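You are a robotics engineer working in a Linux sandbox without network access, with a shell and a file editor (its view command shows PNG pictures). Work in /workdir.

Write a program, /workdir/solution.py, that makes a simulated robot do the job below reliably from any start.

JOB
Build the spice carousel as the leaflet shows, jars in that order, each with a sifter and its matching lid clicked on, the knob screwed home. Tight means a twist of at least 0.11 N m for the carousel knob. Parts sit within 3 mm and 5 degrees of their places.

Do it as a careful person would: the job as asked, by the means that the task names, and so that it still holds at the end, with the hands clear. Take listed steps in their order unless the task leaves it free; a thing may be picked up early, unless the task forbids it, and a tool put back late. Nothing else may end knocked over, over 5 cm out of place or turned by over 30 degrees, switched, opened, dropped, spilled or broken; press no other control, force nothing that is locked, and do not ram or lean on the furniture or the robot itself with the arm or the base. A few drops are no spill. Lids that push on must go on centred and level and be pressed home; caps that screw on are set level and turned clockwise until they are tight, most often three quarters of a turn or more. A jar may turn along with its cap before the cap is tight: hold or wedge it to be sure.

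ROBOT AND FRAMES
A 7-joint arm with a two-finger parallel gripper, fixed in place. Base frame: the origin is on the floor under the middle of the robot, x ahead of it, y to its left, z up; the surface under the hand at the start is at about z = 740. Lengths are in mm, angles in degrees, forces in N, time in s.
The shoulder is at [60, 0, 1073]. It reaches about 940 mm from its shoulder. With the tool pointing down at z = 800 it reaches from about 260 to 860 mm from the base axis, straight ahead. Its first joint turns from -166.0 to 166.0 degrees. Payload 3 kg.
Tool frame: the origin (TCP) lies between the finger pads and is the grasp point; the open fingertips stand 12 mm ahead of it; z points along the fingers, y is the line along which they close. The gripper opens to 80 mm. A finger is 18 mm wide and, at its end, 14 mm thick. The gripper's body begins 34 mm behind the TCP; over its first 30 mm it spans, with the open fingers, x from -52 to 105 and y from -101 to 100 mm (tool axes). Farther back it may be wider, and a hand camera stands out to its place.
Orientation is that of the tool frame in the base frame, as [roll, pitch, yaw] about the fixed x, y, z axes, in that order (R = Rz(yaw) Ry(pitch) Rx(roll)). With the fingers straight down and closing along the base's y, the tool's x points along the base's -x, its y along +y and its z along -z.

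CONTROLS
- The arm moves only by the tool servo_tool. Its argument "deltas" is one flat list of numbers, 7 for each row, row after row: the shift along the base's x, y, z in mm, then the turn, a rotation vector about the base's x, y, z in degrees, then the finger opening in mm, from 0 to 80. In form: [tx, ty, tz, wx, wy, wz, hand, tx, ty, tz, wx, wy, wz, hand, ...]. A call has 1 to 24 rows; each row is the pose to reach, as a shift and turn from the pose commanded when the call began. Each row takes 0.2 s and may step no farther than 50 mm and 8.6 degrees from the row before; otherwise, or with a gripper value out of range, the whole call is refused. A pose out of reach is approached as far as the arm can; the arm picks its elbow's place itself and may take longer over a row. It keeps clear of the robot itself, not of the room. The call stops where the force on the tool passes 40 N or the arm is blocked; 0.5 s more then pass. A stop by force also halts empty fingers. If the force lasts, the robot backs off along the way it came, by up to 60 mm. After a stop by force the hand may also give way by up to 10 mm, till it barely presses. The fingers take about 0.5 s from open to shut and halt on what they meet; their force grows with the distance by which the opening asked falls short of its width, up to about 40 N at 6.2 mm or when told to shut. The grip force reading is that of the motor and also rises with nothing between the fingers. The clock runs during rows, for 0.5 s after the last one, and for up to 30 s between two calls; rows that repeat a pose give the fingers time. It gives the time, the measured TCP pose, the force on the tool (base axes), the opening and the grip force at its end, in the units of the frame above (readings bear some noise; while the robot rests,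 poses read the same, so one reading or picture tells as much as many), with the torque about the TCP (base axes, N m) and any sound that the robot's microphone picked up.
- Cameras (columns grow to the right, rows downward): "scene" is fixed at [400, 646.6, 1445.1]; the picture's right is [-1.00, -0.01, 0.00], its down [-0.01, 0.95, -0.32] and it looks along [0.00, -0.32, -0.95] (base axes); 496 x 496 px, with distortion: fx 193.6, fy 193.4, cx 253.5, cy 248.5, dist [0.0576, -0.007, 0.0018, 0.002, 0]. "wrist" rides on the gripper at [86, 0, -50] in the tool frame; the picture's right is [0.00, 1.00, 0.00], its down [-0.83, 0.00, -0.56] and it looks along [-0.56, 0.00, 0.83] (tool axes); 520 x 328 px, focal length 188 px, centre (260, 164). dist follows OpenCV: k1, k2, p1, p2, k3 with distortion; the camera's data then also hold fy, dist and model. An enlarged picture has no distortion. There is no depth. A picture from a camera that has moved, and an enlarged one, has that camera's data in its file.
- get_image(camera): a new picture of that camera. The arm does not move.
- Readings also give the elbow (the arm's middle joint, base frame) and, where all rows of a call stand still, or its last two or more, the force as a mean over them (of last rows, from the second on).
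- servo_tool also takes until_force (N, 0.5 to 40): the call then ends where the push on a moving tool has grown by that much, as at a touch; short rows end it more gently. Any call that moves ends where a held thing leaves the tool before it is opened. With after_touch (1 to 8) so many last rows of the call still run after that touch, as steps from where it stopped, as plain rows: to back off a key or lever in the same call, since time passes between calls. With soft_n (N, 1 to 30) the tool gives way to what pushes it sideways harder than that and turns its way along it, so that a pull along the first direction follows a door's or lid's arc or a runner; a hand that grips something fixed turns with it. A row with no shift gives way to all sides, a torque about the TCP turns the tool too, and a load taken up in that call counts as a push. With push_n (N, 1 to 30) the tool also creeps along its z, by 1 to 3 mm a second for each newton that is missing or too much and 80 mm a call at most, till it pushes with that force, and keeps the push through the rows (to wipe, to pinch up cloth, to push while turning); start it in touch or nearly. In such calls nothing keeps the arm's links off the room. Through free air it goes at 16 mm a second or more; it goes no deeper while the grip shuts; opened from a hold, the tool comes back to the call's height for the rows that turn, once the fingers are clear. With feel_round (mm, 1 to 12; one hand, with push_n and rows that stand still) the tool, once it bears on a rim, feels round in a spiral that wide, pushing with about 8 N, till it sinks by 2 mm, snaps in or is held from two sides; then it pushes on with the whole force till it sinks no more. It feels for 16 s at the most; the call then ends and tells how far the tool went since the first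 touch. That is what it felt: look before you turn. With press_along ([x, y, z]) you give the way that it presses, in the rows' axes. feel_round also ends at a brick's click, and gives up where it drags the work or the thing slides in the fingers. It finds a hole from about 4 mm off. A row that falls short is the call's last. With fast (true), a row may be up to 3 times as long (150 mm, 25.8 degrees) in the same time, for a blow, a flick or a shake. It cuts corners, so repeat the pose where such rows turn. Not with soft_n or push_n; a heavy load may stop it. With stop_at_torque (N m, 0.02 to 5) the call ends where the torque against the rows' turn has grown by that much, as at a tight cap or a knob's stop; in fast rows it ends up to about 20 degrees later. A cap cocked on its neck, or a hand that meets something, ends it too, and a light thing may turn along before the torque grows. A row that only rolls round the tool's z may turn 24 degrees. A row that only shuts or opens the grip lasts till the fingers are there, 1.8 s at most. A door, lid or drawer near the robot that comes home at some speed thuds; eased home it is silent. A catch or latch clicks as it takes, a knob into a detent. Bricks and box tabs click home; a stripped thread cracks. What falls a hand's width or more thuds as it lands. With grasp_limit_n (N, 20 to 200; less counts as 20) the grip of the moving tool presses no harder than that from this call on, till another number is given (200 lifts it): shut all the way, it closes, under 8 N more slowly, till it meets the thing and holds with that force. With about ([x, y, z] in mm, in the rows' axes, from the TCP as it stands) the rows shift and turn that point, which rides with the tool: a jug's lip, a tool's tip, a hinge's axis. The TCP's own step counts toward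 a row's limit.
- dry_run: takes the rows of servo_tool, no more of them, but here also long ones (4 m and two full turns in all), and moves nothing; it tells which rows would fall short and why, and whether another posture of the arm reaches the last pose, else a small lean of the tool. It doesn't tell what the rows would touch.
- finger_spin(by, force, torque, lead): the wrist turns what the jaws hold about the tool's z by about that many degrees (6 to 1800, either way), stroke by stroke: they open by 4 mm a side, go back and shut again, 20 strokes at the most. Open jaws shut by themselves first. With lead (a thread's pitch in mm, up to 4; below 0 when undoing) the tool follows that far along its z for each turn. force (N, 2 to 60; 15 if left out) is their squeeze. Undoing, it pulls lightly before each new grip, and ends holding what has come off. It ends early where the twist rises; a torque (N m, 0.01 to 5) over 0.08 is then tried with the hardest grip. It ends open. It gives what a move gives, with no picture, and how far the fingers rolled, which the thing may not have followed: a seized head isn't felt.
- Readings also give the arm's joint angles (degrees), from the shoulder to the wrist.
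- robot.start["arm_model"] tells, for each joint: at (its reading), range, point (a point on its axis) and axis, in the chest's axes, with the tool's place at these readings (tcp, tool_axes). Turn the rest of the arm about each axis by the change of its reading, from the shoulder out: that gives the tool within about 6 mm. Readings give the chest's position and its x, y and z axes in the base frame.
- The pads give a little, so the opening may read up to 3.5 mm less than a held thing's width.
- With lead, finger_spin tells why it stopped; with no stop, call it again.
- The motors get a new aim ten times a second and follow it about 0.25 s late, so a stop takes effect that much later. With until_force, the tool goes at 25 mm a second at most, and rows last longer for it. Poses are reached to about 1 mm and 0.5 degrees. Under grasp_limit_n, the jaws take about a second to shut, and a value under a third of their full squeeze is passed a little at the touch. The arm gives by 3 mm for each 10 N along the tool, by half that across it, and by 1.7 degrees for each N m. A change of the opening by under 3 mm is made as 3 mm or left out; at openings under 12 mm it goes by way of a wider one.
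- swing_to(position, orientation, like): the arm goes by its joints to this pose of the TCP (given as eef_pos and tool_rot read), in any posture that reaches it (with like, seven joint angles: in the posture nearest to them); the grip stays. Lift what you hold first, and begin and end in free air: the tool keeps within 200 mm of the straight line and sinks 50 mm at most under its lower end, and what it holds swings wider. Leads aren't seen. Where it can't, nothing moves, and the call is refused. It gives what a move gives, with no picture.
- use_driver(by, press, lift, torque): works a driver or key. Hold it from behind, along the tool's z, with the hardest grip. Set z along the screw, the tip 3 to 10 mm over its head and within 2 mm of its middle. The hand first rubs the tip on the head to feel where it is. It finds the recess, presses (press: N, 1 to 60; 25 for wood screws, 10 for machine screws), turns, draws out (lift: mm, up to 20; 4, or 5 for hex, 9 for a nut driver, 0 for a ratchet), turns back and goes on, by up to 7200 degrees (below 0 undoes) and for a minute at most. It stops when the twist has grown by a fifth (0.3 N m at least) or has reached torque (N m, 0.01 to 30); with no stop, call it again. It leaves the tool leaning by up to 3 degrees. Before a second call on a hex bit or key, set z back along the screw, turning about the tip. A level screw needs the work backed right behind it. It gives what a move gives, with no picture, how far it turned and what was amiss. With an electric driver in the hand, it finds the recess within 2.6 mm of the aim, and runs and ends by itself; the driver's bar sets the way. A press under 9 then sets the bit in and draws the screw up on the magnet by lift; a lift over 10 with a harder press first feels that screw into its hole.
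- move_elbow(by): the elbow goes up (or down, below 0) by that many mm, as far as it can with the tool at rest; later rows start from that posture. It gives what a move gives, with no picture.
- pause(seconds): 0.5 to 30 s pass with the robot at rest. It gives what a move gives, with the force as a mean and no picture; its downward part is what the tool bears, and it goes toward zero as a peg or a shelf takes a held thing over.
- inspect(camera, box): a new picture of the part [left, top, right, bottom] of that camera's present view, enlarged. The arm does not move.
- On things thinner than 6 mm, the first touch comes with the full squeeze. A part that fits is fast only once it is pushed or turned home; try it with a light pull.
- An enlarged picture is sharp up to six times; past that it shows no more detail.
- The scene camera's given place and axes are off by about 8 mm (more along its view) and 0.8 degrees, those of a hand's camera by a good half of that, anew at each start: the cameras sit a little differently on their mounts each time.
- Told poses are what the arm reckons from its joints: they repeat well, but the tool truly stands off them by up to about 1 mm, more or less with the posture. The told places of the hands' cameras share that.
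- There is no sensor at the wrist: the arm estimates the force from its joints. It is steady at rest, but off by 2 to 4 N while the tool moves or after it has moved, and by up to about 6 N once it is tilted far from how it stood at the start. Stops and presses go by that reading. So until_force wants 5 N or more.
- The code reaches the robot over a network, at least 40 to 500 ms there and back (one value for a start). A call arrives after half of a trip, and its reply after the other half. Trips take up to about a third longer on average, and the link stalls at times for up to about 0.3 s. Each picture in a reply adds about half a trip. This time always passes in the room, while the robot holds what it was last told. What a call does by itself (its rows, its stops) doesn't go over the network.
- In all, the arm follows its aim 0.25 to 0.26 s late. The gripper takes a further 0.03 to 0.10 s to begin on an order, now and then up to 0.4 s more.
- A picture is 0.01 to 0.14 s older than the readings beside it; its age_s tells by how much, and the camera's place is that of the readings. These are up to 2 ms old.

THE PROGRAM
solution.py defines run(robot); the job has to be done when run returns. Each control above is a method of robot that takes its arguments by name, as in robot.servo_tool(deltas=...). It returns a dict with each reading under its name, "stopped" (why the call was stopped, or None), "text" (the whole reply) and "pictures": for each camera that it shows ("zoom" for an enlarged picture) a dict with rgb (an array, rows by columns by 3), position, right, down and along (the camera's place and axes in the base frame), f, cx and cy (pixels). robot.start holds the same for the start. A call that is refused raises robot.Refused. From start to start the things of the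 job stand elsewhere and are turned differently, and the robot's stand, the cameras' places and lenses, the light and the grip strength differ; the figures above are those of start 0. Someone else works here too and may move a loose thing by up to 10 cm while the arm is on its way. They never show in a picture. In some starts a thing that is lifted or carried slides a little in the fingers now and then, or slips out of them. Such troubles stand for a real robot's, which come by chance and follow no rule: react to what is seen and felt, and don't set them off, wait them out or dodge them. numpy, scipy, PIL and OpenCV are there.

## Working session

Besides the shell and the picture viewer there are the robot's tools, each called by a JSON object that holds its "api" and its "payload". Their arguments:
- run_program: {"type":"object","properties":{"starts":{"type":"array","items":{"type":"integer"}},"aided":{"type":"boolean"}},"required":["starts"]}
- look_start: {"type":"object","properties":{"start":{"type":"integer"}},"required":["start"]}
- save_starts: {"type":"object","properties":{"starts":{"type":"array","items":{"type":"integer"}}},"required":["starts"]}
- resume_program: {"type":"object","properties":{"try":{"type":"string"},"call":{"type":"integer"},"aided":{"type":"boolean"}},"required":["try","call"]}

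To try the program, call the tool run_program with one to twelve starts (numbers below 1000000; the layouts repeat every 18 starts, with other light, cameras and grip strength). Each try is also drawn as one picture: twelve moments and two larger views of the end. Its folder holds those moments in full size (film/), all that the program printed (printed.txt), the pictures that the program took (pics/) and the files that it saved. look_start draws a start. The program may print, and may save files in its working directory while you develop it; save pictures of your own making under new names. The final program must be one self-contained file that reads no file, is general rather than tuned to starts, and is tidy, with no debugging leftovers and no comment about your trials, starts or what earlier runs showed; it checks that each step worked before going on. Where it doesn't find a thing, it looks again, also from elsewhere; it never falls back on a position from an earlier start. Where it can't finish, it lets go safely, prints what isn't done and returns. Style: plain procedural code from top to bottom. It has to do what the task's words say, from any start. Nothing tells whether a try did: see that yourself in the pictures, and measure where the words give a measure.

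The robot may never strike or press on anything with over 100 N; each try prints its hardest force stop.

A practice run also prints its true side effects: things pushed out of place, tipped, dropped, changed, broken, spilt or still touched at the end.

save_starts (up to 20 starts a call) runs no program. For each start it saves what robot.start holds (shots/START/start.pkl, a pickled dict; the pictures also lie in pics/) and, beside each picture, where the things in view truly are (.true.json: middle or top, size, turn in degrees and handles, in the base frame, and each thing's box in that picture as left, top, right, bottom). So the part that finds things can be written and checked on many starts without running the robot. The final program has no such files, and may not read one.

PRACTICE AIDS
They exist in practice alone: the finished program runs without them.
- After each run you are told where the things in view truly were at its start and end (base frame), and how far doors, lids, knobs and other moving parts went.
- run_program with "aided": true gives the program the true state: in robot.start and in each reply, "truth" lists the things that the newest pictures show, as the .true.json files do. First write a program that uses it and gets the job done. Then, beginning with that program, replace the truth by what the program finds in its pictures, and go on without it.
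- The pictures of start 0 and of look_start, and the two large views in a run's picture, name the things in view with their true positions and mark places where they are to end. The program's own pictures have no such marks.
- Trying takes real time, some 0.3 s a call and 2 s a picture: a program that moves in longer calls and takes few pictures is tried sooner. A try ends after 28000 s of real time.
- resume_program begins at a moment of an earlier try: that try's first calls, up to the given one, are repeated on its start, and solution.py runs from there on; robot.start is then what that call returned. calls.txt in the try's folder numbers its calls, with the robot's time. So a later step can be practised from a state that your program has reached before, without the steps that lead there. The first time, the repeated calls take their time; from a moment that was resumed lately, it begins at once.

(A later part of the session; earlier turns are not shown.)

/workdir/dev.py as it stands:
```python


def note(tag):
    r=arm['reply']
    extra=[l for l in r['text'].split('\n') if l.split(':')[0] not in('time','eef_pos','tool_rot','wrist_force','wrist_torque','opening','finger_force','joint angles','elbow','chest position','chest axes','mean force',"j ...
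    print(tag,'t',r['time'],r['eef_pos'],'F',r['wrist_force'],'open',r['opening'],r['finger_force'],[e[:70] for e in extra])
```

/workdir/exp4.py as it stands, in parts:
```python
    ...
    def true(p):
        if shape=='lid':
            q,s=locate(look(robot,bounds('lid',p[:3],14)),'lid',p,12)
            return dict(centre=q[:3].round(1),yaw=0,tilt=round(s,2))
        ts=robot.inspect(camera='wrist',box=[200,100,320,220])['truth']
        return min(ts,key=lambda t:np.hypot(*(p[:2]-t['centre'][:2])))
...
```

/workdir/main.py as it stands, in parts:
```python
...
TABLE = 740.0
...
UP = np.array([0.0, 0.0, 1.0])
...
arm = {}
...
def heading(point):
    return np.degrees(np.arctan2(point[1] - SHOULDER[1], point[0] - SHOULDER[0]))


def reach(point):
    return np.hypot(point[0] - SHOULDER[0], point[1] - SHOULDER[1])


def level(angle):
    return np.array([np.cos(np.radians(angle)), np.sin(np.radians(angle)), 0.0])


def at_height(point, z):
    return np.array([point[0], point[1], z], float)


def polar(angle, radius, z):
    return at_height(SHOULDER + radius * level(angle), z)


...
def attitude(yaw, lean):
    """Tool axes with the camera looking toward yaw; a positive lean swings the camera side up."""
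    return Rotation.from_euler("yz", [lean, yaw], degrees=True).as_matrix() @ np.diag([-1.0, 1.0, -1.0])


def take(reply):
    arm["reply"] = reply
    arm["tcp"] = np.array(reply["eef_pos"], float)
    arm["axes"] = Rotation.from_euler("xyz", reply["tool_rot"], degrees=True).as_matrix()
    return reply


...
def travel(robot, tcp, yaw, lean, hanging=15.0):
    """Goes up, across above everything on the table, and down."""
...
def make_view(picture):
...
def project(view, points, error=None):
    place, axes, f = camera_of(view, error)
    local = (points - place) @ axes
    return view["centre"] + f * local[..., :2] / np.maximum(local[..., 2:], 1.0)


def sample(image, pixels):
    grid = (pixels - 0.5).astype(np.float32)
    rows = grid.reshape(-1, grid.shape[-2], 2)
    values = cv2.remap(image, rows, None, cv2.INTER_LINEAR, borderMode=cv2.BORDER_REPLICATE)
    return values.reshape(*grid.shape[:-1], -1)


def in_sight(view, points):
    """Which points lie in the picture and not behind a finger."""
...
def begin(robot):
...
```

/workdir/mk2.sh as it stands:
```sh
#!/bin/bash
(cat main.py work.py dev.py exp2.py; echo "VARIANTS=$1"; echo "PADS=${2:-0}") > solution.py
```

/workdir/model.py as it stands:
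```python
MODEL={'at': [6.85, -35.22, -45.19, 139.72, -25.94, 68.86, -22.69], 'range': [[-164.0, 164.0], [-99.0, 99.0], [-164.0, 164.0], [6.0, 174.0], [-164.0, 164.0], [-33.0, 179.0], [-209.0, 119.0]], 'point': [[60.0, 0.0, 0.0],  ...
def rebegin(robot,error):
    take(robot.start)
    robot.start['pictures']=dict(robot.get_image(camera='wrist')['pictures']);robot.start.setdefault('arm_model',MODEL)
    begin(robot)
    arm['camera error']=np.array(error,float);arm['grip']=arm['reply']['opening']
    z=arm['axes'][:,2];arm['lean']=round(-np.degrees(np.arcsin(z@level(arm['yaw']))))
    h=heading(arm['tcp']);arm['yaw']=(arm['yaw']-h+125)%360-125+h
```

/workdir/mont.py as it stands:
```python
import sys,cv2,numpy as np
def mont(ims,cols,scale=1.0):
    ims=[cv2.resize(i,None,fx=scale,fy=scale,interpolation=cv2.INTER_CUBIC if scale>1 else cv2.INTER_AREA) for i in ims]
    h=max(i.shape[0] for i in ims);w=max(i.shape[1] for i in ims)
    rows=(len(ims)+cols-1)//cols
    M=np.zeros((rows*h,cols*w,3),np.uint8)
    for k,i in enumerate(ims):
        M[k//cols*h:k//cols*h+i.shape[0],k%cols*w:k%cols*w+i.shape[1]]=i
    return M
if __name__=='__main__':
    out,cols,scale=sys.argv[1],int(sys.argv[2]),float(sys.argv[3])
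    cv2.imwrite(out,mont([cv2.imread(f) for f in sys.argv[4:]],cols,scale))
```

{"api": "run_program", "payload": {"starts": [0,1,2,3,4,5]}}

```text
start 0: the program ran to its end; ended at 25 s after 33 calls; force stops 0; side effects: none; picture: runs/035_start0/film.png
truly, at the start (base frame, mm): carousel base middle [500.0, 355.0, 831.0], turned 36.0 degrees; glide ring middle [307.0, 391.0, 745.0], turned -50.0 degrees; carousel deck middle [391.0, 589.0, 761.0], turned -43.0 degrees; carousel column middle [297.0, 768.0, 784.0], turned -13.0 degrees; brass carousel collar middle [562.0, 535.0, 744.0], turned -89.0 degrees; sage spice jar middle [844.0, 376.0, 779.0], turned -81.0 degrees; spice sifter middle [525.0, 162.0, 747.0], turned -35.0 degrees; paprika spice jar middle [595.0, 107.0, 779.0], turned 67.0 degrees; spice sifter middle [686.0, 184.0, 747.0], turned -45.0 degrees; turmeric spice jar middle [896.0, 270.0, 779.0], turned -179.0 degrees; spice sifter middle [685.0, 57.0, 747.0], turned 150.0 degrees; garlic spice jar middle [804.0, 217.0, 779.0], turned 73.0 degrees; spice sifter middle [757.0, -142.0, 747.0], turned -86.0 degrees; pepper spice jar middle [717.0, 356.0, 779.0], turned 141.0 degrees; spice sifter middle [915.0, 70.0, 747.0], turned -150.0 degrees; carousel knob middle [198.0, 757.0, 757.0], turned 74.0 degrees
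truly, at the end (base frame, mm): carousel base middle [500.0, 355.0, 831.0], turned 36.0 degrees; glide ring middle [307.0, 391.0, 745.0], turned -50.0 degrees; carousel deck middle [391.0, 589.0, 761.0], turned -43.0 degrees; carousel column middle [297.0, 768.0, 784.0], turned -13.0 degrees; brass carousel collar middle [562.0, 535.0, 744.0], turned -89.0 degrees; sage spice jar middle [844.0, 376.0, 779.0], turned -81.0 degrees; spice sifter middle [525.0, 162.0, 747.0], turned -35.0 degrees; paprika spice jar middle [595.0, 107.0, 779.0], turned 67.0 degrees; spice sifter middle [686.0, 184.0, 747.0], turned -45.0 degrees; turmeric spice jar middle [896.0, 270.0, 779.0], turned -179.0 degrees; spice sifter middle [685.0, 57.0, 747.0], turned 150.0 degrees; garlic spice jar middle [804.0, 217.0, 779.0], turned 73.0 degrees; spice sifter middle [757.0, -142.0, 747.0], turned -86.0 degrees; pepper spice jar middle [717.0, 356.0, 779.0], turned 141.0 degrees; spice sifter middle [915.0, 70.0, 747.0], turned -150.0 degrees; carousel knob middle [198.0, 757.0, 757.0], turned 74.0 degrees

start 1: the program crashed; ended at 33 s after 31 calls; force stops 0; side effects: none; picture: runs/035_start1/film.png
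truly, at the start (base frame, mm): carousel base middle [641.0, -21.0, 831.0], turned -87.0 degrees; glide ring middle [696.0, 147.0, 745.0], turned 165.0 degrees; carousel deck middle [529.0, 218.0, 761.0], turned -18.0 degrees; carousel column middle [796.0, 86.0, 784.0], turned 112.0 degrees; brass carousel collar middle [550.0, 453.0, 744.0], turned -1.0 degrees; sage spice jar middle [630.0, -309.0, 779.0], turned 13.0 degrees; spice sifter middle [709.0, -309.0, 747.0], turned -7.0 degrees; paprika spice jar middle [739.0, -582.0, 779.0], turned 133.0 degrees; spice sifter middle [785.0, -58.0, 747.0], turned 18.0 degrees; turmeric spice jar middle [764.0, -233.0, 779.0], turned 7.0 degrees; spice sifter middle [575.0, -395.0, 747.0], turned 51.0 degrees; garlic spice jar middle [681.0, -235.0, 779.0], turned 121.0 degrees; spice sifter middle [393.0, -56.0, 747.0], turned -99.0 degrees; pepper spice jar middle [787.0, -151.0, 779.0], turned -134.0 degrees; spice sifter middle [467.0, -422.0, 747.0], turned -107.0 degrees; carousel knob middle [791.0, 248.0, 757.0], turned 156.0 degrees
truly, at the end (base frame, mm): carousel base middle [641.0, -21.0, 831.0], turned -87.0 degrees; glide ring middle [696.0, 147.0, 745.0], turned 165.0 degrees; carousel deck middle [529.0, 218.0, 761.0], turned -18.0 degrees; carousel column middle [796.0, 86.0, 784.0], turned 112.0 degrees; brass carousel collar middle [550.0, 453.0, 744.0], turned -1.0 degrees; sage spice jar middle [630.0, -309.0, 779.0], turned 13.0 degrees; spice sifter middle [709.0, -309.0, 747.0], turned -7.0 degrees; paprika spice jar middle [739.0, -582.0, 779.0], turned 133.0 degrees; spice sifter middle [785.0, -58.0, 747.0], turned 18.0 degrees; turmeric spice jar middle [764.0, -233.0, 779.0],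 turned 7.0 degrees; spice sifter middle [575.0, -395.0, 747.0], turned 51.0 degrees; garlic spice jar middle [681.0, -235.0, 779.0], turned 121.0 degrees; spice sifter middle [393.0, -56.0, 747.0], turned -99.0 degrees; pepper spice jar middle [787.0, -151.0, 779.0], turned -134.0 degrees; spice sifter middle [467.0, -422.0, 747.0], turned -107.0 degrees; carousel knob middle [791.0, 248.0, 757.0], turned 156.0 degrees
Traceback (most recent call last):
  File "solution.py", line 705, in run
    travel(robot,polar(h,630,TABLE+400)-axes@arm['mount'][0],h+90,25)
    ~~~~~~^^^^^^^^^^^^^^^^^^^^^^^^^^^^^^^^^^^^^^^^^^^^^^^^^^^^^^^^^^^
  File "solution.py", line 130, in travel
    follow(robot, *goals)
    ~~~~~~^^^^^^^^^^^^^^^
  File "solution.py", line 117, in follow
    raise Trouble(f"the arm didn't get through: {reply['stopped']}")
<run_path>.Trouble: the arm didn't get through: None

start 2: the program ran to its end; ended at 31 s after 34 calls; force stops 0; side effects: none; picture: runs/035_start2/film.png
truly, at the start (base frame, mm): carousel base middle [624.0, -22.0, 831.0], turned -90.0 degrees; glide ring middle [805.0, 245.0, 745.0], turned 92.0 degrees; carousel deck middle [529.0, 187.0, 761.0], turned -89.0 degrees; carousel column middle [700.0, 123.0, 784.0], turned 79.0 degrees; brass carousel collar middle [687.0, 437.0, 744.0], turned -137.0 degrees; sage spice jar middle [527.0, -511.0, 779.0], turned 166.0 degrees; spice sifter middle [452.0, -374.0, 747.0], turned 80.0 degrees; paprika spice jar middle [687.0, -420.0, 779.0], turned -118.0 degrees; spice sifter middle [763.0, -63.0, 747.0], turned 130.0 degrees; turmeric spice jar middle [728.0, -270.0, 779.0], turned 102.0 degrees; spice sifter middle [783.0, -172.0, 747.0], turned 29.0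 degrees; garlic spice jar middle [402.0, -121.0, 779.0], turned 69.0 degrees; spice sifter middle [716.0, -579.0, 747.0], turned 16.0 degrees; pepper spice jar middle [705.0, -182.0, 779.0], turned -168.0 degrees; spice sifter middle [762.0, -403.0, 747.0], turned 11.0 degrees; carousel knob middle [451.0, 366.0, 757.0], turned -172.0 degrees
truly, at the end (base frame, mm): carousel base middle [624.0, -22.0, 831.0], turned -90.0 degrees; glide ring middle [805.0, 245.0, 745.0], turned 92.0 degrees; carousel deck middle [529.0, 187.0, 761.0], turned -89.0 degrees; carousel column middle [700.0, 123.0, 784.0], turned 79.0 degrees; brass carousel collar middle [687.0, 437.0, 744.0], turned -137.0 degrees; sage spice jar middle [527.0, -511.0, 779.0], turned 166.0 degrees; spice sifter middle [452.0, -374.0, 747.0], turned 80.0 degrees; paprika spice jar middle [687.0, -420.0, 779.0], turned -118.0 degrees; spice sifter middle [763.0, -63.0, 747.0], turned 130.0 degrees; turmeric spice jar middle [728.0, -270.0, 779.0], turned 102.0 degrees; spice sifter middle [783.0, -172.0, 747.0], turned 29.0 degrees; garlic spice jar middle [402.0, -121.0, 779.0], turned 69.0 degrees; spice sifter middle [716.0, -579.0, 747.0], turned 16.0 degrees; pepper spice jar middle [705.0, -182.0, 779.0], turned -168.0 degrees; spice sifter middle [762.0, -403.0, 747.0], turned 11.0 degrees; carousel knob middle [451.0, 366.0, 757.0], turned -172.0 degrees

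start 3: the program ran to its end; ended at 29 s after 33 calls; force stops 0; side effects: none; picture: runs/035_start3/film.png
truly, at the start (base frame, mm): carousel base middle [570.0, 139.0, 831.0], turned -135.0 degrees; glide ring middle [789.0, 451.0, 745.0], turned 93.0 degrees; carousel deck middle [549.0, 419.0, 761.0], turned -80.0 degrees; carousel column middle [725.0, 354.0, 784.0], turned 17.0 degrees; brass carousel collar middle [517.0, 651.0, 744.0], turned 126.0 degrees; sage spice jar middle [551.0, -289.0, 779.0], turned -82.0 degrees; spice sifter middle [912.0, -133.0, 747.0], turned -136.0 degrees; paprika spice jar middle [707.0, -113.0, 779.0], turned 82.0 degrees; spice sifter middle [773.0, -31.0, 747.0], turned 95.0 degrees; turmeric spice jar middle [756.0, -297.0, 779.0], turned 121.0 degrees; spice sifter middle [743.0, 154.0, 747.0], turned 140.0 degrees; garlic spice jar middle [658.0, -303.0, 779.0], turned -23.0 degrees; spice sifter middle [864.0, -227.0, 747.0], turned 111.0 degrees; pepper spice jar middle [742.0, 244.0, 779.0], turned -129.0 degrees; spice sifter middle [387.0, -326.0, 747.0], turned 75.0 degrees; carousel knob middle [441.0, 572.0, 757.0], turned 35.0 degrees
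truly, at the end (base frame, mm): carousel base middle [570.0, 139.0, 831.0], turned -135.0 degrees; glide ring middle [789.0, 451.0, 745.0], turned 93.0 degrees; carousel deck middle [549.0, 419.0, 761.0], turned -80.0 degrees; carousel column middle [725.0, 354.0, 784.0], turned 17.0 degrees; brass carousel collar middle [517.0, 651.0, 744.0], turned 126.0 degrees; sage spice jar middle [551.0, -289.0, 779.0], turned -82.0 degrees; spice sifter middle [912.0, -133.0, 747.0], turned -136.0 degrees; paprika spice jar middle [707.0, -113.0, 779.0], turned 82.0 degrees; spice sifter middle [773.0, -31.0, 747.0], turned 95.0 degrees; turmeric spice jar middle [756.0, -297.0, 779.0], turned 121.0 degrees; spice sifter middle [743.0, 154.0, 747.0], turned 140.0 degrees; garlic spice jar middle [658.0, -303.0, 779.0], turned -23.0 degrees; spice sifter middle [864.0, -227.0, 747.0], turned 111.0 degrees; pepper spice jar middle [742.0, 244.0, 779.0], turned -129.0 degrees; spice sifter middle [387.0, -326.0, 747.0], turned 75.0 degrees; carousel knob middle [441.0, 572.0, 757.0], turned 35.0 degrees

start 4: the program ran to its end; ended at 35 s after 34 calls; force stops 0; side effects: none; picture: runs/035_start4/film.png
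truly, at the start (base frame, mm): carousel base middle [376.0, 557.0, 831.0], turned -43.0 degrees; glide ring middle [46.0, 738.0, 745.0], turned -141.0 degrees; carousel deck middle [246.0, 739.0, 761.0], turned -43.0 degrees; carousel column middle [492.0, 500.0, 784.0], turned 49.0 degrees; brass carousel collar middle [80.0, 554.0, 744.0], turned 63.0 degrees; sage spice jar middle [755.0, 547.0, 779.0], turned -148.0 degrees; spice sifter middle [173.0, 588.0, 747.0], turned 66.0 degrees; paprika spice jar middle [585.0, 257.0, 779.0], turned -148.0 degrees; spice sifter middle [569.0, 398.0, 747.0], turned -177.0 degrees; turmeric spice jar middle [492.0, 648.0, 779.0], turned -120.0 degrees; spice sifter middle [759.0, 379.0, 747.0], turned -178.0 degrees; garlic spice jar middle [858.0, 351.0, 779.0], turned -128.0 degrees; spice sifter middle [740.0, 219.0, 747.0], turned -179.0 degrees; pepper spice jar middle [714.0, 434.0, 779.0], turned -151.0 degrees; spice sifter middle [531.0, 585.0, 747.0], turned 114.0 degrees; carousel knob middle [419.0, 722.0, 757.0], turned 175.0 degrees
truly, at the end (base frame, mm): carousel base middle [376.0, 557.0, 831.0], turned -43.0 degrees; glide ring middle [46.0, 738.0, 745.0], turned -141.0 degrees; carousel deck middle [246.0, 739.0, 761.0], turned -43.0 degrees; carousel column middle [492.0, 500.0, 784.0], turned 49.0 degrees; brass carousel collar middle [80.0, 554.0, 744.0], turned 63.0 degrees; sage spice jar middle [755.0, 547.0, 779.0], turned -148.0 degrees; spice sifter middle [173.0, 588.0, 747.0], turned 66.0 degrees; paprika spice jar middle [585.0, 257.0, 779.0], turned -148.0 degrees; spice sifter middle [569.0, 398.0, 747.0], turned -177.0 degrees; turmeric spice jar middle [492.0, 648.0, 779.0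], turned -120.0 degrees; spice sifter middle [759.0, 379.0, 747.0], turned -178.0 degrees; garlic spice jar middle [858.0, 351.0, 779.0], turned -128.0 degrees; spice sifter middle [740.0, 219.0, 747.0], turned -179.0 degrees; pepper spice jar middle [714.0, 434.0, 779.0], turned -151.0 degrees; spice sifter middle [531.0, 585.0, 747.0], turned 114.0 degrees; carousel knob middle [419.0, 722.0, 757.0], turned 175.0 degrees

start 5: the program ran to its end; ended at 27 s after 33 calls; force stops 0; side effects: none; picture: runs/035_start5/film.png
truly, at the start (base frame, mm): carousel base middle [622.0, 28.0, 831.0], turned -81.0 degrees; glide ring middle [506.0, 367.0, 745.0], turned 150.0 degrees; carousel deck middle [657.0, 283.0, 761.0], turned 94.0 degrees; carousel column middle [477.0, -11.0, 784.0], turned 3.0 degrees; brass carousel collar middle [807.0, 152.0, 744.0], turned 67.0 degrees; sage spice jar middle [562.0, -176.0, 779.0], turned 154.0 degrees; spice sifter middle [653.0, -109.0, 747.0], turned -72.0 degrees; paprika spice jar middle [694.0, -428.0, 779.0], turned -95.0 degrees; spice sifter middle [777.0, 62.0, 747.0], turned 87.0 degrees; turmeric spice jar middle [788.0, -88.0, 779.0], turned 30.0 degrees; spice sifter middle [378.0, -299.0, 747.0], turned -172.0 degrees; garlic spice jar middle [492.0, -484.0, 779.0], turned 175.0 degrees; spice sifter middle [490.0, -121.0, 747.0], turned 51.0 degrees; pepper spice jar middle [715.0, -268.0, 779.0], turned -128.0 degrees; spice sifter middle [689.0, -173.0, 747.0], turned -67.0 degrees; carousel knob middle [638.0, 453.0, 757.0], turned 89.0 degrees
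truly, at the end (base frame, mm): carousel base middle [622.0, 28.0, 831.0], turned -81.0 degrees; glide ring middle [506.0, 367.0, 745.0], turned 150.0 degrees; carousel deck middle [657.0, 283.0, 761.0], turned 94.0 degrees; carousel column middle [477.0, -11.0, 784.0], turned 3.0 degrees; brass carousel collar middle [807.0, 152.0, 744.0], turned 67.0 degrees; sage spice jar middle [562.0, -176.0, 779.0], turned 154.0 degrees; spice sifter middle [653.0, -109.0, 747.0], turned -72.0 degrees; paprika spice jar middle [694.0, -428.0, 779.0], turned -95.0 degrees; spice sifter middle [777.0, 62.0, 747.0], turned 87.0 degrees; turmeric spice jar middle [788.0, -88.0, 779.0], turned 30.0 degrees; spice sifter middle [378.0, -299.0, 747.0], turned -172.0 degrees; garlic spice jar middle [492.0, -484.0, 779.0], turned 175.0 degrees; spice sifter middle [490.0, -121.0, 747.0], turned 51.0 degrees; pepper spice jar middle [715.0, -268.0, 779.0], turned -128.0 degrees; spice sifter middle [689.0, -173.0, 747.0], turned -67.0 degrees; carousel knob middle [638.0, 453.0, 757.0], turned 89.0 degrees
```

```bash
cd /workdir; python3 mont.py v/a.png 4 0.72 $(ls runs/035_start1/film/*.png | tail -1) $(ls runs/035_start4/pics/*_wrist.png | sed -n '5p;7p;9p') $(ls runs/035_start4/pics/*_zoom.png | sed -n '2,9p')
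```

```text
(no output)
```

View /workdir/v/a.png

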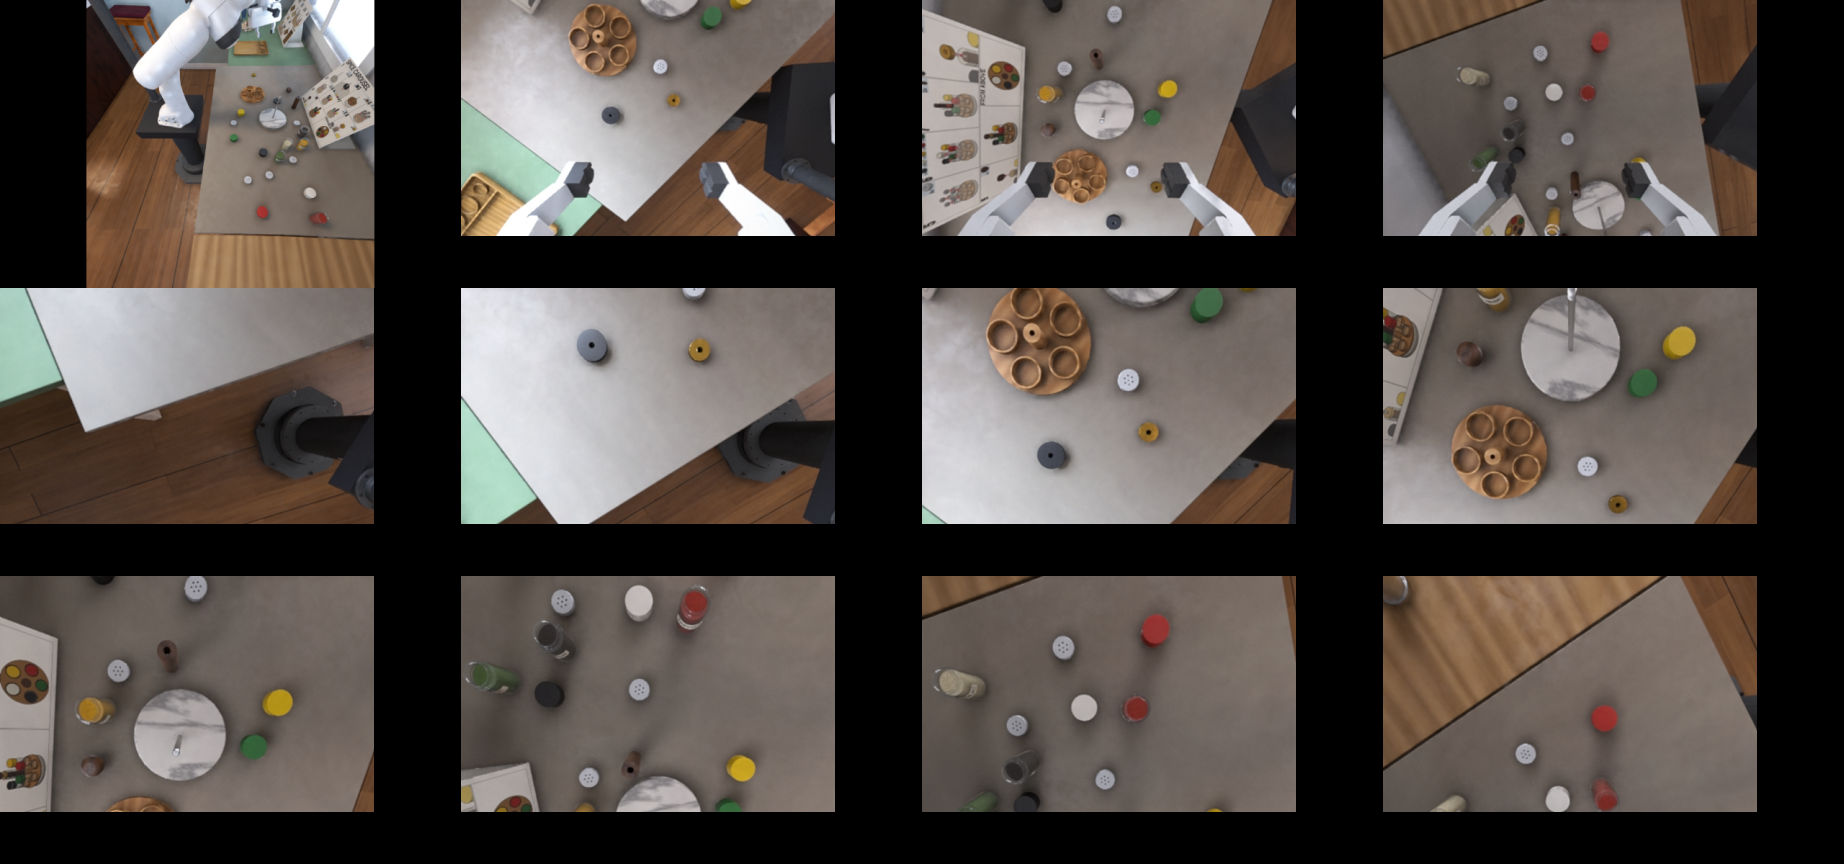

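```bash
cd /workdir && cat runs/035_start1/calls.txt | grep servo | tr '\n' ';'; cat > exp2.py <<'E'

def run(robot):
    print(robot.start['text'])
E
./mk2.sh 0; python3 mont.py v/a.png 6 0.6 runs/035_start1/film/*.png
```

```text
1 4.9 s servo_tool;4 8.3 s servo_tool;7 11.1 s servo_tool;10 13.7 s servo_tool;13 17.2 s servo_tool;16 20.5 s servo_tool;19 23.1 s servo_tool;22 25.6 s servo_tool;25 28.3 s servo_tool;28 31.0 s servo_tool;31 32.8 s servo_tool;
```

{"api": "resume_program", "payload": {"try": "035_start1", "call": 31}}

```text
start 1: the program ran to its end; ended at 33 s after 0 calls; force stops 0; side effects: none; picture: runs/036_start1/film.png
truly, at the start (base frame, mm): carousel base middle [641.0, -21.0, 831.0], turned -87.0 degrees; glide ring middle [696.0, 147.0, 745.0], turned 165.0 degrees; carousel deck middle [529.0, 218.0, 761.0], turned -18.0 degrees; carousel column middle [796.0, 86.0, 784.0], turned 112.0 degrees; brass carousel collar middle [550.0, 453.0, 744.0], turned -1.0 degrees; sage spice jar middle [630.0, -309.0, 779.0], turned 13.0 degrees; spice sifter middle [709.0, -309.0, 747.0], turned -7.0 degrees; paprika spice jar middle [739.0, -582.0, 779.0], turned 133.0 degrees; spice sifter middle [785.0, -58.0, 747.0], turned 18.0 degrees; turmeric spice jar middle [764.0, -233.0, 779.0], turned 7.0 degrees; spice sifter middle [575.0, -395.0, 747.0], turned 51.0 degrees; garlic spice jar middle [681.0, -235.0, 779.0], turned 121.0 degrees; spice sifter middle [393.0, -56.0, 747.0], turned -99.0 degrees; pepper spice jar middle [787.0, -151.0, 779.0], turned -134.0 degrees; spice sifter middle [467.0, -422.0, 747.0], turned -107.0 degrees; carousel knob middle [791.0, 248.0, 757.0], turned 156.0 degrees
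truly, at the end (base frame, mm): carousel base middle [641.0, -21.0, 831.0], turned -87.0 degrees; glide ring middle [696.0, 147.0, 745.0], turned 165.0 degrees; carousel deck middle [529.0, 218.0, 761.0], turned -18.0 degrees; carousel column middle [796.0, 86.0, 784.0], turned 112.0 degrees; brass carousel collar middle [550.0, 453.0, 744.0], turned -1.0 degrees; sage spice jar middle [630.0, -309.0, 779.0], turned 13.0 degrees; spice sifter middle [709.0, -309.0, 747.0], turned -7.0 degrees; paprika spice jar middle [739.0, -582.0, 779.0], turned 133.0 degrees; spice sifter middle [785.0, -58.0, 747.0], turned 18.0 degrees; turmeric spice jar middle [764.0, -233.0, 779.0], turned 7.0 degrees; spice sifter middle [575.0, -395.0, 747.0], turned 51.0 degrees; garlic spice jar middle [681.0, -235.0, 779.0], turned 121.0 degrees; spice sifter middle [393.0, -56.0, 747.0], turned -99.0 degrees; pepper spice jar middle [787.0, -151.0, 779.0], turned -134.0 degrees; spice sifter middle [467.0, -422.0, 747.0], turned -107.0 degrees; carousel knob middle [791.0, 248.0, 757.0], turned 156.0 degrees
time: 32.8
eef_pos: [576.0, 364.0, 1056.9]
tool_rot: [-180.0, -24.7, -60.0]
wrist_force: [1.7, -0.7, 2.6]
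wrist_torque: [0.12, 0.17, 0.01]
opening: 80.0
finger_force: 0.0
joint angles: [163.7, -54.4, -93.6, 92.9, -72.4, 102.5, -47.3]
elbow: [333.1, 6.1, 1253.0]
out of reach, approached as far as the arm can: row 1 (row 1: joint 1 at its end (1 is at the shoulder); short by 23.0 mm and 2.0 degrees)
joints allow a turn about the tool's z of: [160.0, -160.0]
chest position: [0.0, -0.1, 1072.8]
chest axes: [[1.0, 0.0, 0.0], [0.0, 1.0, -0.0001], [0.0, 0.0001, 1.0]]
```

View /workdir/v/a.png

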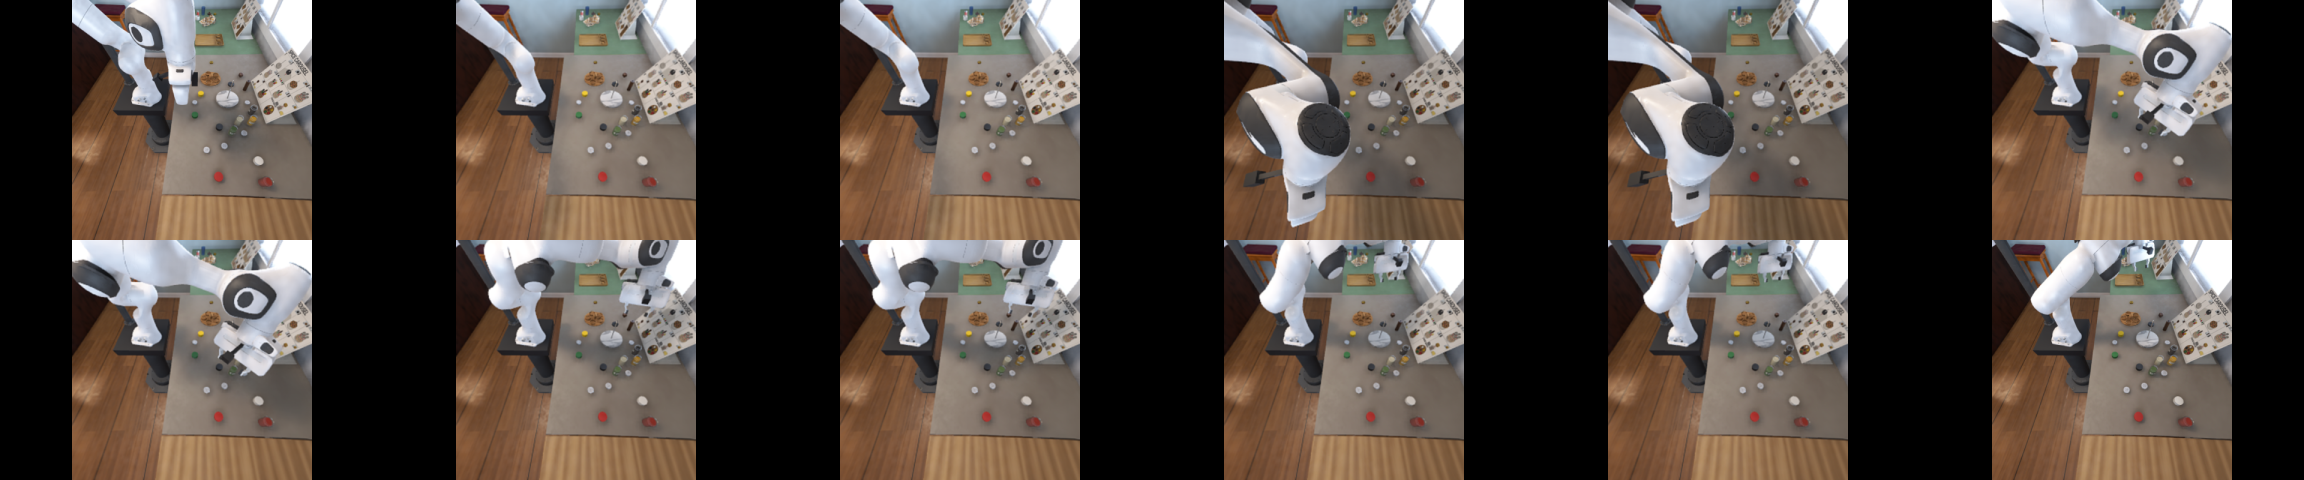

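```bash
cd /workdir && cat > exp2.py <<'E'

def run(robot):
    def show(tag,r):
        take(r);note(tag);print('   ',r['joint angles'],r['elbow'])
    rebegin(robot,[0]*7);show('start',robot.start)
    for k in range(2): show('elbow',robot.move_elbow(by=150))
    r=arm['reply']
    like=[heading(arm['tcp']),20,0,115,0,45,heading(arm['tcp'])-arm['yaw']]
    show('swing',robot.swing_to(position=list(r['eef_pos']),orientation=list(r['tool_rot']),like=[float(v) for v in like]))
    for h,rr,z,turn in((-30,700,960,60),(30,400,960,0),(-40,400,960,90),(40,750,960,120),(-45,640,1058,90),(45,640,1058,90),(0,640,960,-60),(-45,500,960,150),(40,500,960,150),(0,700,960,90)):
        travel(robot,polar(h,rr,z),h+turn,25);show(f'{h} {rr}',arm['reply'])
    show('elbow',robot.move_elbow(by=150))
    e=Rotation.from_matrix(attitude(60,25)).as_euler('xyz',degrees=True)
    show('swing',robot.swing_to(position=polar(-40,650,1000).tolist(),orientation=e.tolist(),like=[-40.,20,0,115,0,45,-100]))
E
cat main.py work.py dev.py model.py exp2.py > solution.py
```

```text
(no output)
```

{"api": "resume_program", "payload": {"try": "035_start1", "call": 31}}

```text
start 1: the program ran to its end; ended at 99 s after 22 calls; force stops 0; side effects: none; picture: runs/037_start1/film.png
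truly, at the start (base frame, mm): carousel base middle [641.0, -21.0, 831.0], turned -87.0 degrees; glide ring middle [696.0, 147.0, 745.0], turned 165.0 degrees; carousel deck middle [529.0, 218.0, 761.0], turned -18.0 degrees; carousel column middle [796.0, 86.0, 784.0], turned 112.0 degrees; brass carousel collar middle [550.0, 453.0, 744.0], turned -1.0 degrees; sage spice jar middle [630.0, -309.0, 779.0], turned 13.0 degrees; spice sifter middle [709.0, -309.0, 747.0], turned -7.0 degrees; paprika spice jar middle [739.0, -582.0, 779.0], turned 133.0 degrees; spice sifter middle [785.0, -58.0, 747.0], turned 18.0 degrees; turmeric spice jar middle [764.0, -233.0, 779.0], turned 7.0 degrees; spice sifter middle [575.0, -395.0, 747.0], turned 51.0 degrees; garlic spice jar middle [681.0, -235.0, 779.0], turned 121.0 degrees; spice sifter middle [393.0, -56.0, 747.0], turned -99.0 degrees; pepper spice jar middle [787.0, -151.0, 779.0], turned -134.0 degrees; spice sifter middle [467.0, -422.0, 747.0], turned -107.0 degrees; carousel knob middle [791.0, 248.0, 757.0], turned 156.0 degrees
truly, at the end (base frame, mm): carousel base middle [641.0, -21.0, 831.0], turned -87.0 degrees; carousel deck middle [529.0, 218.0, 761.0], turned -18.0 degrees; brass carousel collar middle [550.0, 453.0, 744.0], turned -1.0 degrees; sage spice jar middle [630.0, -309.0, 779.0], turned 13.0 degrees; spice sifter middle [709.0, -309.0, 747.0], turned -7.0 degrees; paprika spice jar middle [739.0, -582.0, 779.0], turned 133.0 degrees; turmeric spice jar middle [764.0, -233.0, 779.0], turned 7.0 degrees; spice sifter middle [575.0, -395.0, 747.0], turned 51.0 degrees; garlic spice jar middle [681.0, -235.0, 779.0], turned 121.0 degrees; spice sifter middle [393.0, -56.0, 747.0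], turned -99.0 degrees; pepper spice jar middle [787.0, -151.0, 779.0], turned -134.0 degrees; spice sifter middle [467.0, -422.0, 747.0], turned -107.0 degrees; green spice lid middle [396.0, -173.0, 751.0], turned 171.0 degrees; red spice lid middle [522.0, -562.0, 751.0], turned 29.0 degrees; yellow spice lid middle [441.0, 30.0, 751.0], turned -62.0 degrees; white spice lid middle [748.0, -478.0, 751.0], turned -146.0 degrees
n 80.0 0.0 ['out of reach, approached as far as the arm can: row 1 (row 1: joint 1 ']
    [163.7, -54.4, -93.6, 92.9, -72.4, 102.5, -47.3] [333.1, 6.1, 1253.0]
elbow t 34.3 [575.8, 364.0, 1057.1] F [1.5, -0.8, 2.9] open 80.0 0.1 ['out of reach, approached as far as the arm can: row 1']
    [163.8, -54.4, -93.6, 92.8, -72.4, 102.5, -47.3] [333.1, 6.1, 1253.0]
elbow t 35.4 [575.8, 364.0, 1057.0] F [1.5, -0.8, 2.9] open 80.0 0.1 ['out of reach, approached as far as the arm can: row 1']
    [163.8, -54.4, -93.6, 92.8, -72.4, 102.5, -47.3] [333.1, 6.1, 1253.0]
swing t 39.3 [576.0, 364.4, 1057.2] F [-0.9, 1.3, 2.6] open 80.0 0.2 []
    [61.1, 19.2, -22.1, 97.7, -18.3, 69.9, -73.0] [171.8, 139.1, 1346.0]
-30 700 t 45.1 [666.1, -349.6, 960.6] F [2.7, 0.1, 2.7] open 80.0 0.0 []
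    [1.2, 50.4, -40.5, 69.9, 8.6, 81.0, -62.9] [345.0, -48.1, 1226.1]
30 400 t 49.8 [406.7, 200.3, 959.9] F [1.4, -1.9, 1.2] open 80.0 0.1 []
    [60.7, -1.4, -30.5, 135.0, -0.9, 71.8, 0.6] [127.9, 35.0, 1391.0]
-40 400 t 53.2 [365.7, -257.2, 959.9] F [1.5, -0.8, 0.5] open 80.0 0.0 []
    [27.0, -23.3, -58.0, 148.9, -51.2, 62.4, -45.5] [16.0, -100.9, 1380.9]
40 750 t 60.4 [634.0, 482.1, 960.0] F [-0.2, 0.4, 1.5] open 80.0 0.1 []
    [59.1, 38.4, -19.5, 86.0, -14.4, 46.8, -106.3] [216.0, 206.9, 1272.0]
-45 640 t 67.6 [512.7, -453.1, 1058.3] F [2.0, 0.0, 1.9] open 80.0 0.0 []
    [10.0, 29.7, -58.1, 98.2, -0.1, 65.2, -89.4] [263.8, -35.0, 1325.9]
45 640 t 74.4 [512.7, 451.7, 1058.3] F [-0.8, -0.4, 1.8] open 80.0 0.0 []
    [74.5, 19.7, -26.4, 98.0, -17.5, 67.0, -78.2] [143.2, 160.0, 1344.9]
0 640 t 81.1 [700.1, -0.5, 960.5] F [0.8, -1.1, 2.3] open 80.0 0.0 []
    [31.9, 42.6, -50.6, 87.6, 48.6, 87.8, 31.5] [308.1, 79.1, 1269.9]
-45 500 t 87.2 [413.9, -353.0, 959.3] F [-1.5, 0.3, 2.1] open 80.0 0.0 []
    [29.5, -12.0, -76.0, 145.0, -59.5, 26.6, -101.6] [59.0, -91.9, 1385.9]
40 500 t 92.0 [442.7, 320.8, 960.2] F [0.6, -1.0, 1.2] open 80.0 0.0 []
    [71.3, -4.2, -32.9, 146.9, -45.3, 19.7, -111.1] [117.1, 28.9, 1393.0]
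0 700 t 95.7 [759.9, -0.4, 960.3] F [-0.3, 1.0, 0.9] open 80.0 0.1 []
    [36.7, 41.7, -40.5, 87.2, 1.0, 60.4, -86.8] [298.0, 111.0, 1266.9]
elbow t 97.2 [759.9, -0.4, 960.2] F [0.4, 1.4, 0.7] open 80.0 0.0 ['out of reach, approached as far as the arm can: row 1']
    [23.5, 36.6, -22.9, 87.1, -13.1, 61.2, -78.9] [301.0, 69.9, 1281.1]
swing t 99.3 [556.5, -418.8, 1000.4] F [0.6, -2.1, 1.7] open 80.0 0.0 []
    [-17.4, 21.7, -19.2, 103.4, -21.8, 55.4, -83.1] [232.1, -83.1, 1338.0]
```

```bash
cd /workdir
cat > off.py <<'E'
import pickle,json,glob,re,time,sys
from PIL import Image
exec(open('/workdir/main.py').read())
class R: pass
def init(k=1):
    r=R();r.start=pickle.load(open(f'/workdir/shots/{k%18}/start.pkl','rb'));begin(r)
def load(f,opening=80):
    d=json.load(open(f[:-4]+'.json'));d['rgb']=np.array(Image.open(f).convert('RGB'))
    axes=np.column_stack([d[k] for k in('right','down','along')])
    arm['axes']=axes@arm['mount'][1].T;arm['tcp']=np.array(d['position'])-arm['axes']@arm['mount'][0];arm['reply']=dict(arm['reply'],opening=opening)
    return make_view(d)
def truth(k):
    T={}
    for f in glob.glob(f'/workdir/shots/{k%18}/pics/*.true.json'):
        d=json.load(open(f));d=d if isinstance(d,list) else d.get('things',d)
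        for t in d: T[tuple(t['centre'])]=t['name']
    return T
def ortho(view,o,u,v,size,res):
    gx,gy=np.meshgrid(np.arange(size[0])*res,np.arange(size[1])*res)
    P=o+gx[...,None]*u+gy[...,None]*v
    px=project(view,P);ok=in_sight(view,P)
    return sample(view['rgb'],px)*ok[...,None],ok
E
cat > t2.py <<'E'
exec(open('off.py').read())
init()
ims=[]
for k in range(6):
    b=[np.array(p) for p,n in truth(k).items() if 'base' in n][0]
    vs=[load(f) for f in sorted(glob.glob(f'runs/035_start{k}/pics/*_wrist.png'))[1:]]
    v=min(vs,key=lambda v:abs(heading(v['place'])-heading(b)-10))
    o=at_height(b,TABLE);h=heading(b)
    im,_=ortho(v,o-100*level(h)+450*level(h+90),level(h),-level(h+90),(400,450),2)
    im=np.ascontiguousarray(im.astype(np.uint8))
    for x in range(0,400,50): cv2.line(im,(x,220),(x,230),(0,0,255))
    cv2.putText(im,f'{k} h{h:.0f} r{reach(b):.0f}',(5,20),0,.6,(255,0,255),2)
    ims.append(im)
Image.fromarray(np.vstack([np.hstack(ims[:3]),np.hstack(ims[3:])])).save('v/a.png')
E
python3 t2.py
```

```text
(no output)
```

View /workdir/v/a.png

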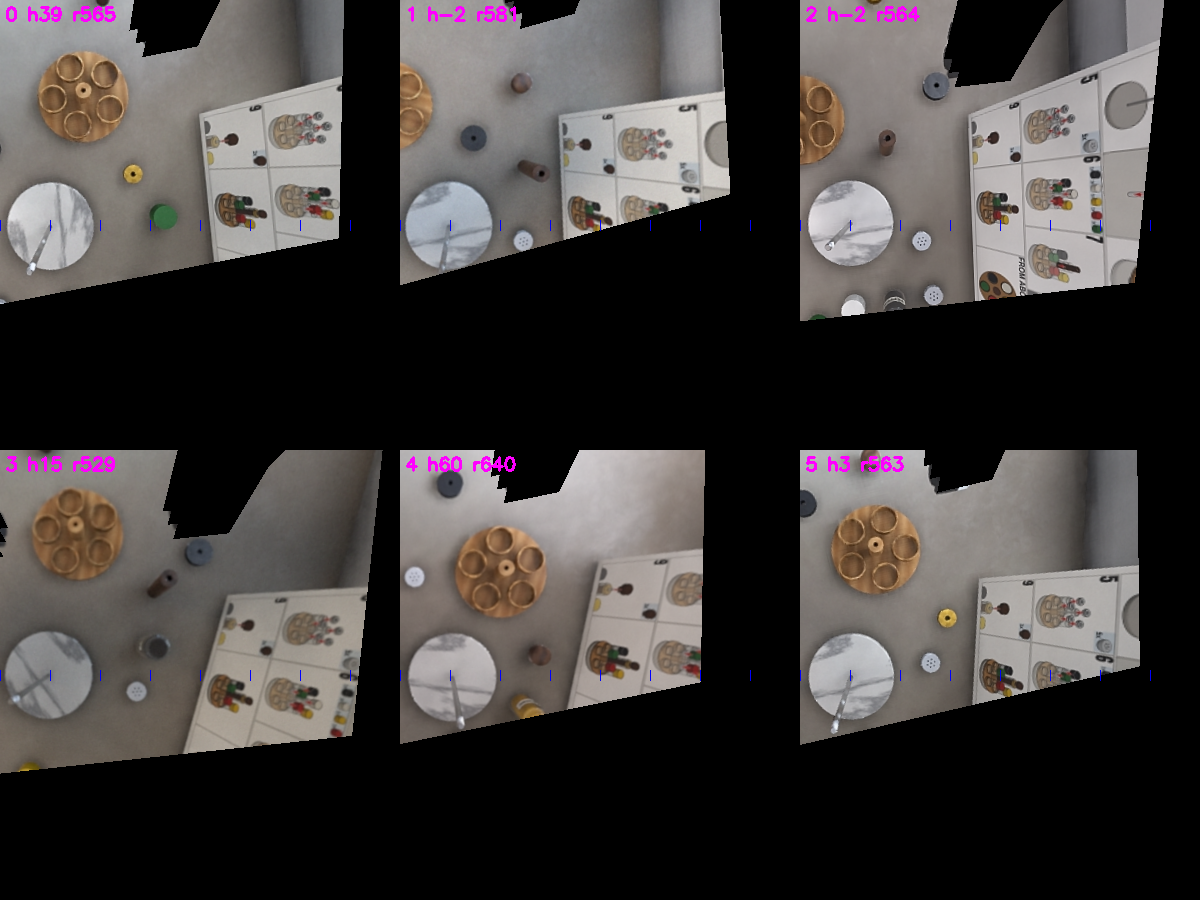

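```bash
cd /workdir && cat > t2.py <<'E'
exec(open('off.py').read())
init()
sift=cv2.SIFT_create(contrastThreshold=.02);ims=[]
for k in range(6):
    b=[np.array(p) for p,n in truth(k).items() if 'base' in n][0]
    vs=[load(f) for f in sorted(glob.glob(f'runs/035_start{k}/pics/*_wrist.png'))[1:]]
    vs=sorted([v for v in vs if abs(heading(v['place'])-heading(b))<40],key=lambda v:heading(v['place']))
    F=[sift.detectAndCompute(cv2.resize(cv2.cvtColor(v['rgb'],7),None,fx=2,fy=2,interpolation=cv2.INTER_CUBIC),None) for v in vs];P=[]
    for i in range(len(vs)-1):
        for m,n in cv2.BFMatcher().knnMatch(F[i][1],F[i+1][1],k=2):
            if m.distance<.8*n.distance:
                A=[];c=[]
                for v,p in((vs[i],F[i][0][m.queryIdx].pt),(vs[i+1],F[i+1][0][m.trainIdx].pt)):
                    d=v['axes']@np.r_[((np.array(p)+.5)/2-v['centre'])/v['f'],1];d/=np.linalg.norm(d);M=np.eye(3)-np.outer(d,d);A.append(M);c.append(M@v['place'])
                x,res,*_=np.linalg.lstsq(np.vstack(A),np.hstack(c),rcond=None)
                if len(res) and res[0]<8 and reach(x)>reach(b)+200 and 760<x[2]<1100:P.append(x)
    P=np.array(P);rng=np.random.default_rng(0);best=[]
    for _ in range(300):
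        a=P[rng.choice(len(P),3,replace=False)];n=np.cross(a[1]-a[0],a[2]-a[0]);n/=np.linalg.norm(n)+1e-9
        i=np.abs((P-a[0])@n)<6
        if i.sum()>len(best):best=P[i]
    c=best.mean(0);n=np.linalg.svd(best-c)[2][2];n*=np.sign(n[2])
    yaw=np.degrees(np.arctan2(-n[1],-n[0]));sl=np.degrees(np.arccos(n[2]));up=level(yaw)*np.cos(np.radians(sl))+UP*np.sin(np.radians(sl))
    foot=c+up*(TABLE-c[2])/up[2];side=level(yaw-90);foot+=side*((b-foot)@side)
    print(k,len(P),len(best),'yaw',round(yaw,1),'slope',round(sl,1),'foot',foot.round(),'dist',round((foot-b)@level(yaw)),'base h',round(heading(b)))
    acc=0;w=1e-6
    sc=pickle.load(open(f'shots/{k}/start.pkl','rb'))['pictures']['scene']
    for v in vs:
        im,ok=ortho(v,foot-350*side+450*up,side,-up,(466,333),1.5);ww=ok/(1+abs(heading(v['place'])-heading(b)-10))**2;acc=acc+im*ww[...,None];w=w+ww
    im=np.ascontiguousarray((acc/w[...,None]).astype(np.uint8))
    for x in range(-300,301,100):cv2.line(im,(int((x+350)/1.5),295),(int((x+350)/1.5),305),(0,0,255))
    for y in range(0,401,100):cv2.line(im,(0,int((450-y)/1.5)),(12,int((450-y)/1.5)),(0,0,255))
    ims.append(im)
Image.fromarray(np.vstack([np.hstack(ims[:3]),np.hstack(ims[3:])])).save('v/a.png')
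E
python3 t2.py
```

```text
0 242 242 yaw 55.5 slope 29.6 foot [609. 513. 740.] dist 192 base h 39
1 210 197 yaw 0.0 slope 59.8 foot [861. -21. 740.] dist 220 base h -2
2 223 223 yaw 0.3 slope 59.4 foot [869. -21. 740.] dist 245 base h -2
3 91 91 yaw 0.3 slope 48.3 foot [830. 140. 740.] dist 260 base h 15
4 109 109 yaw 48.4 slope 60.5 foot [533. 734. 740.] dist 237 base h 60
5 244 238 yaw -0.1 slope 60.1 foot [873.  27. 740.] dist 251 base h 3
```

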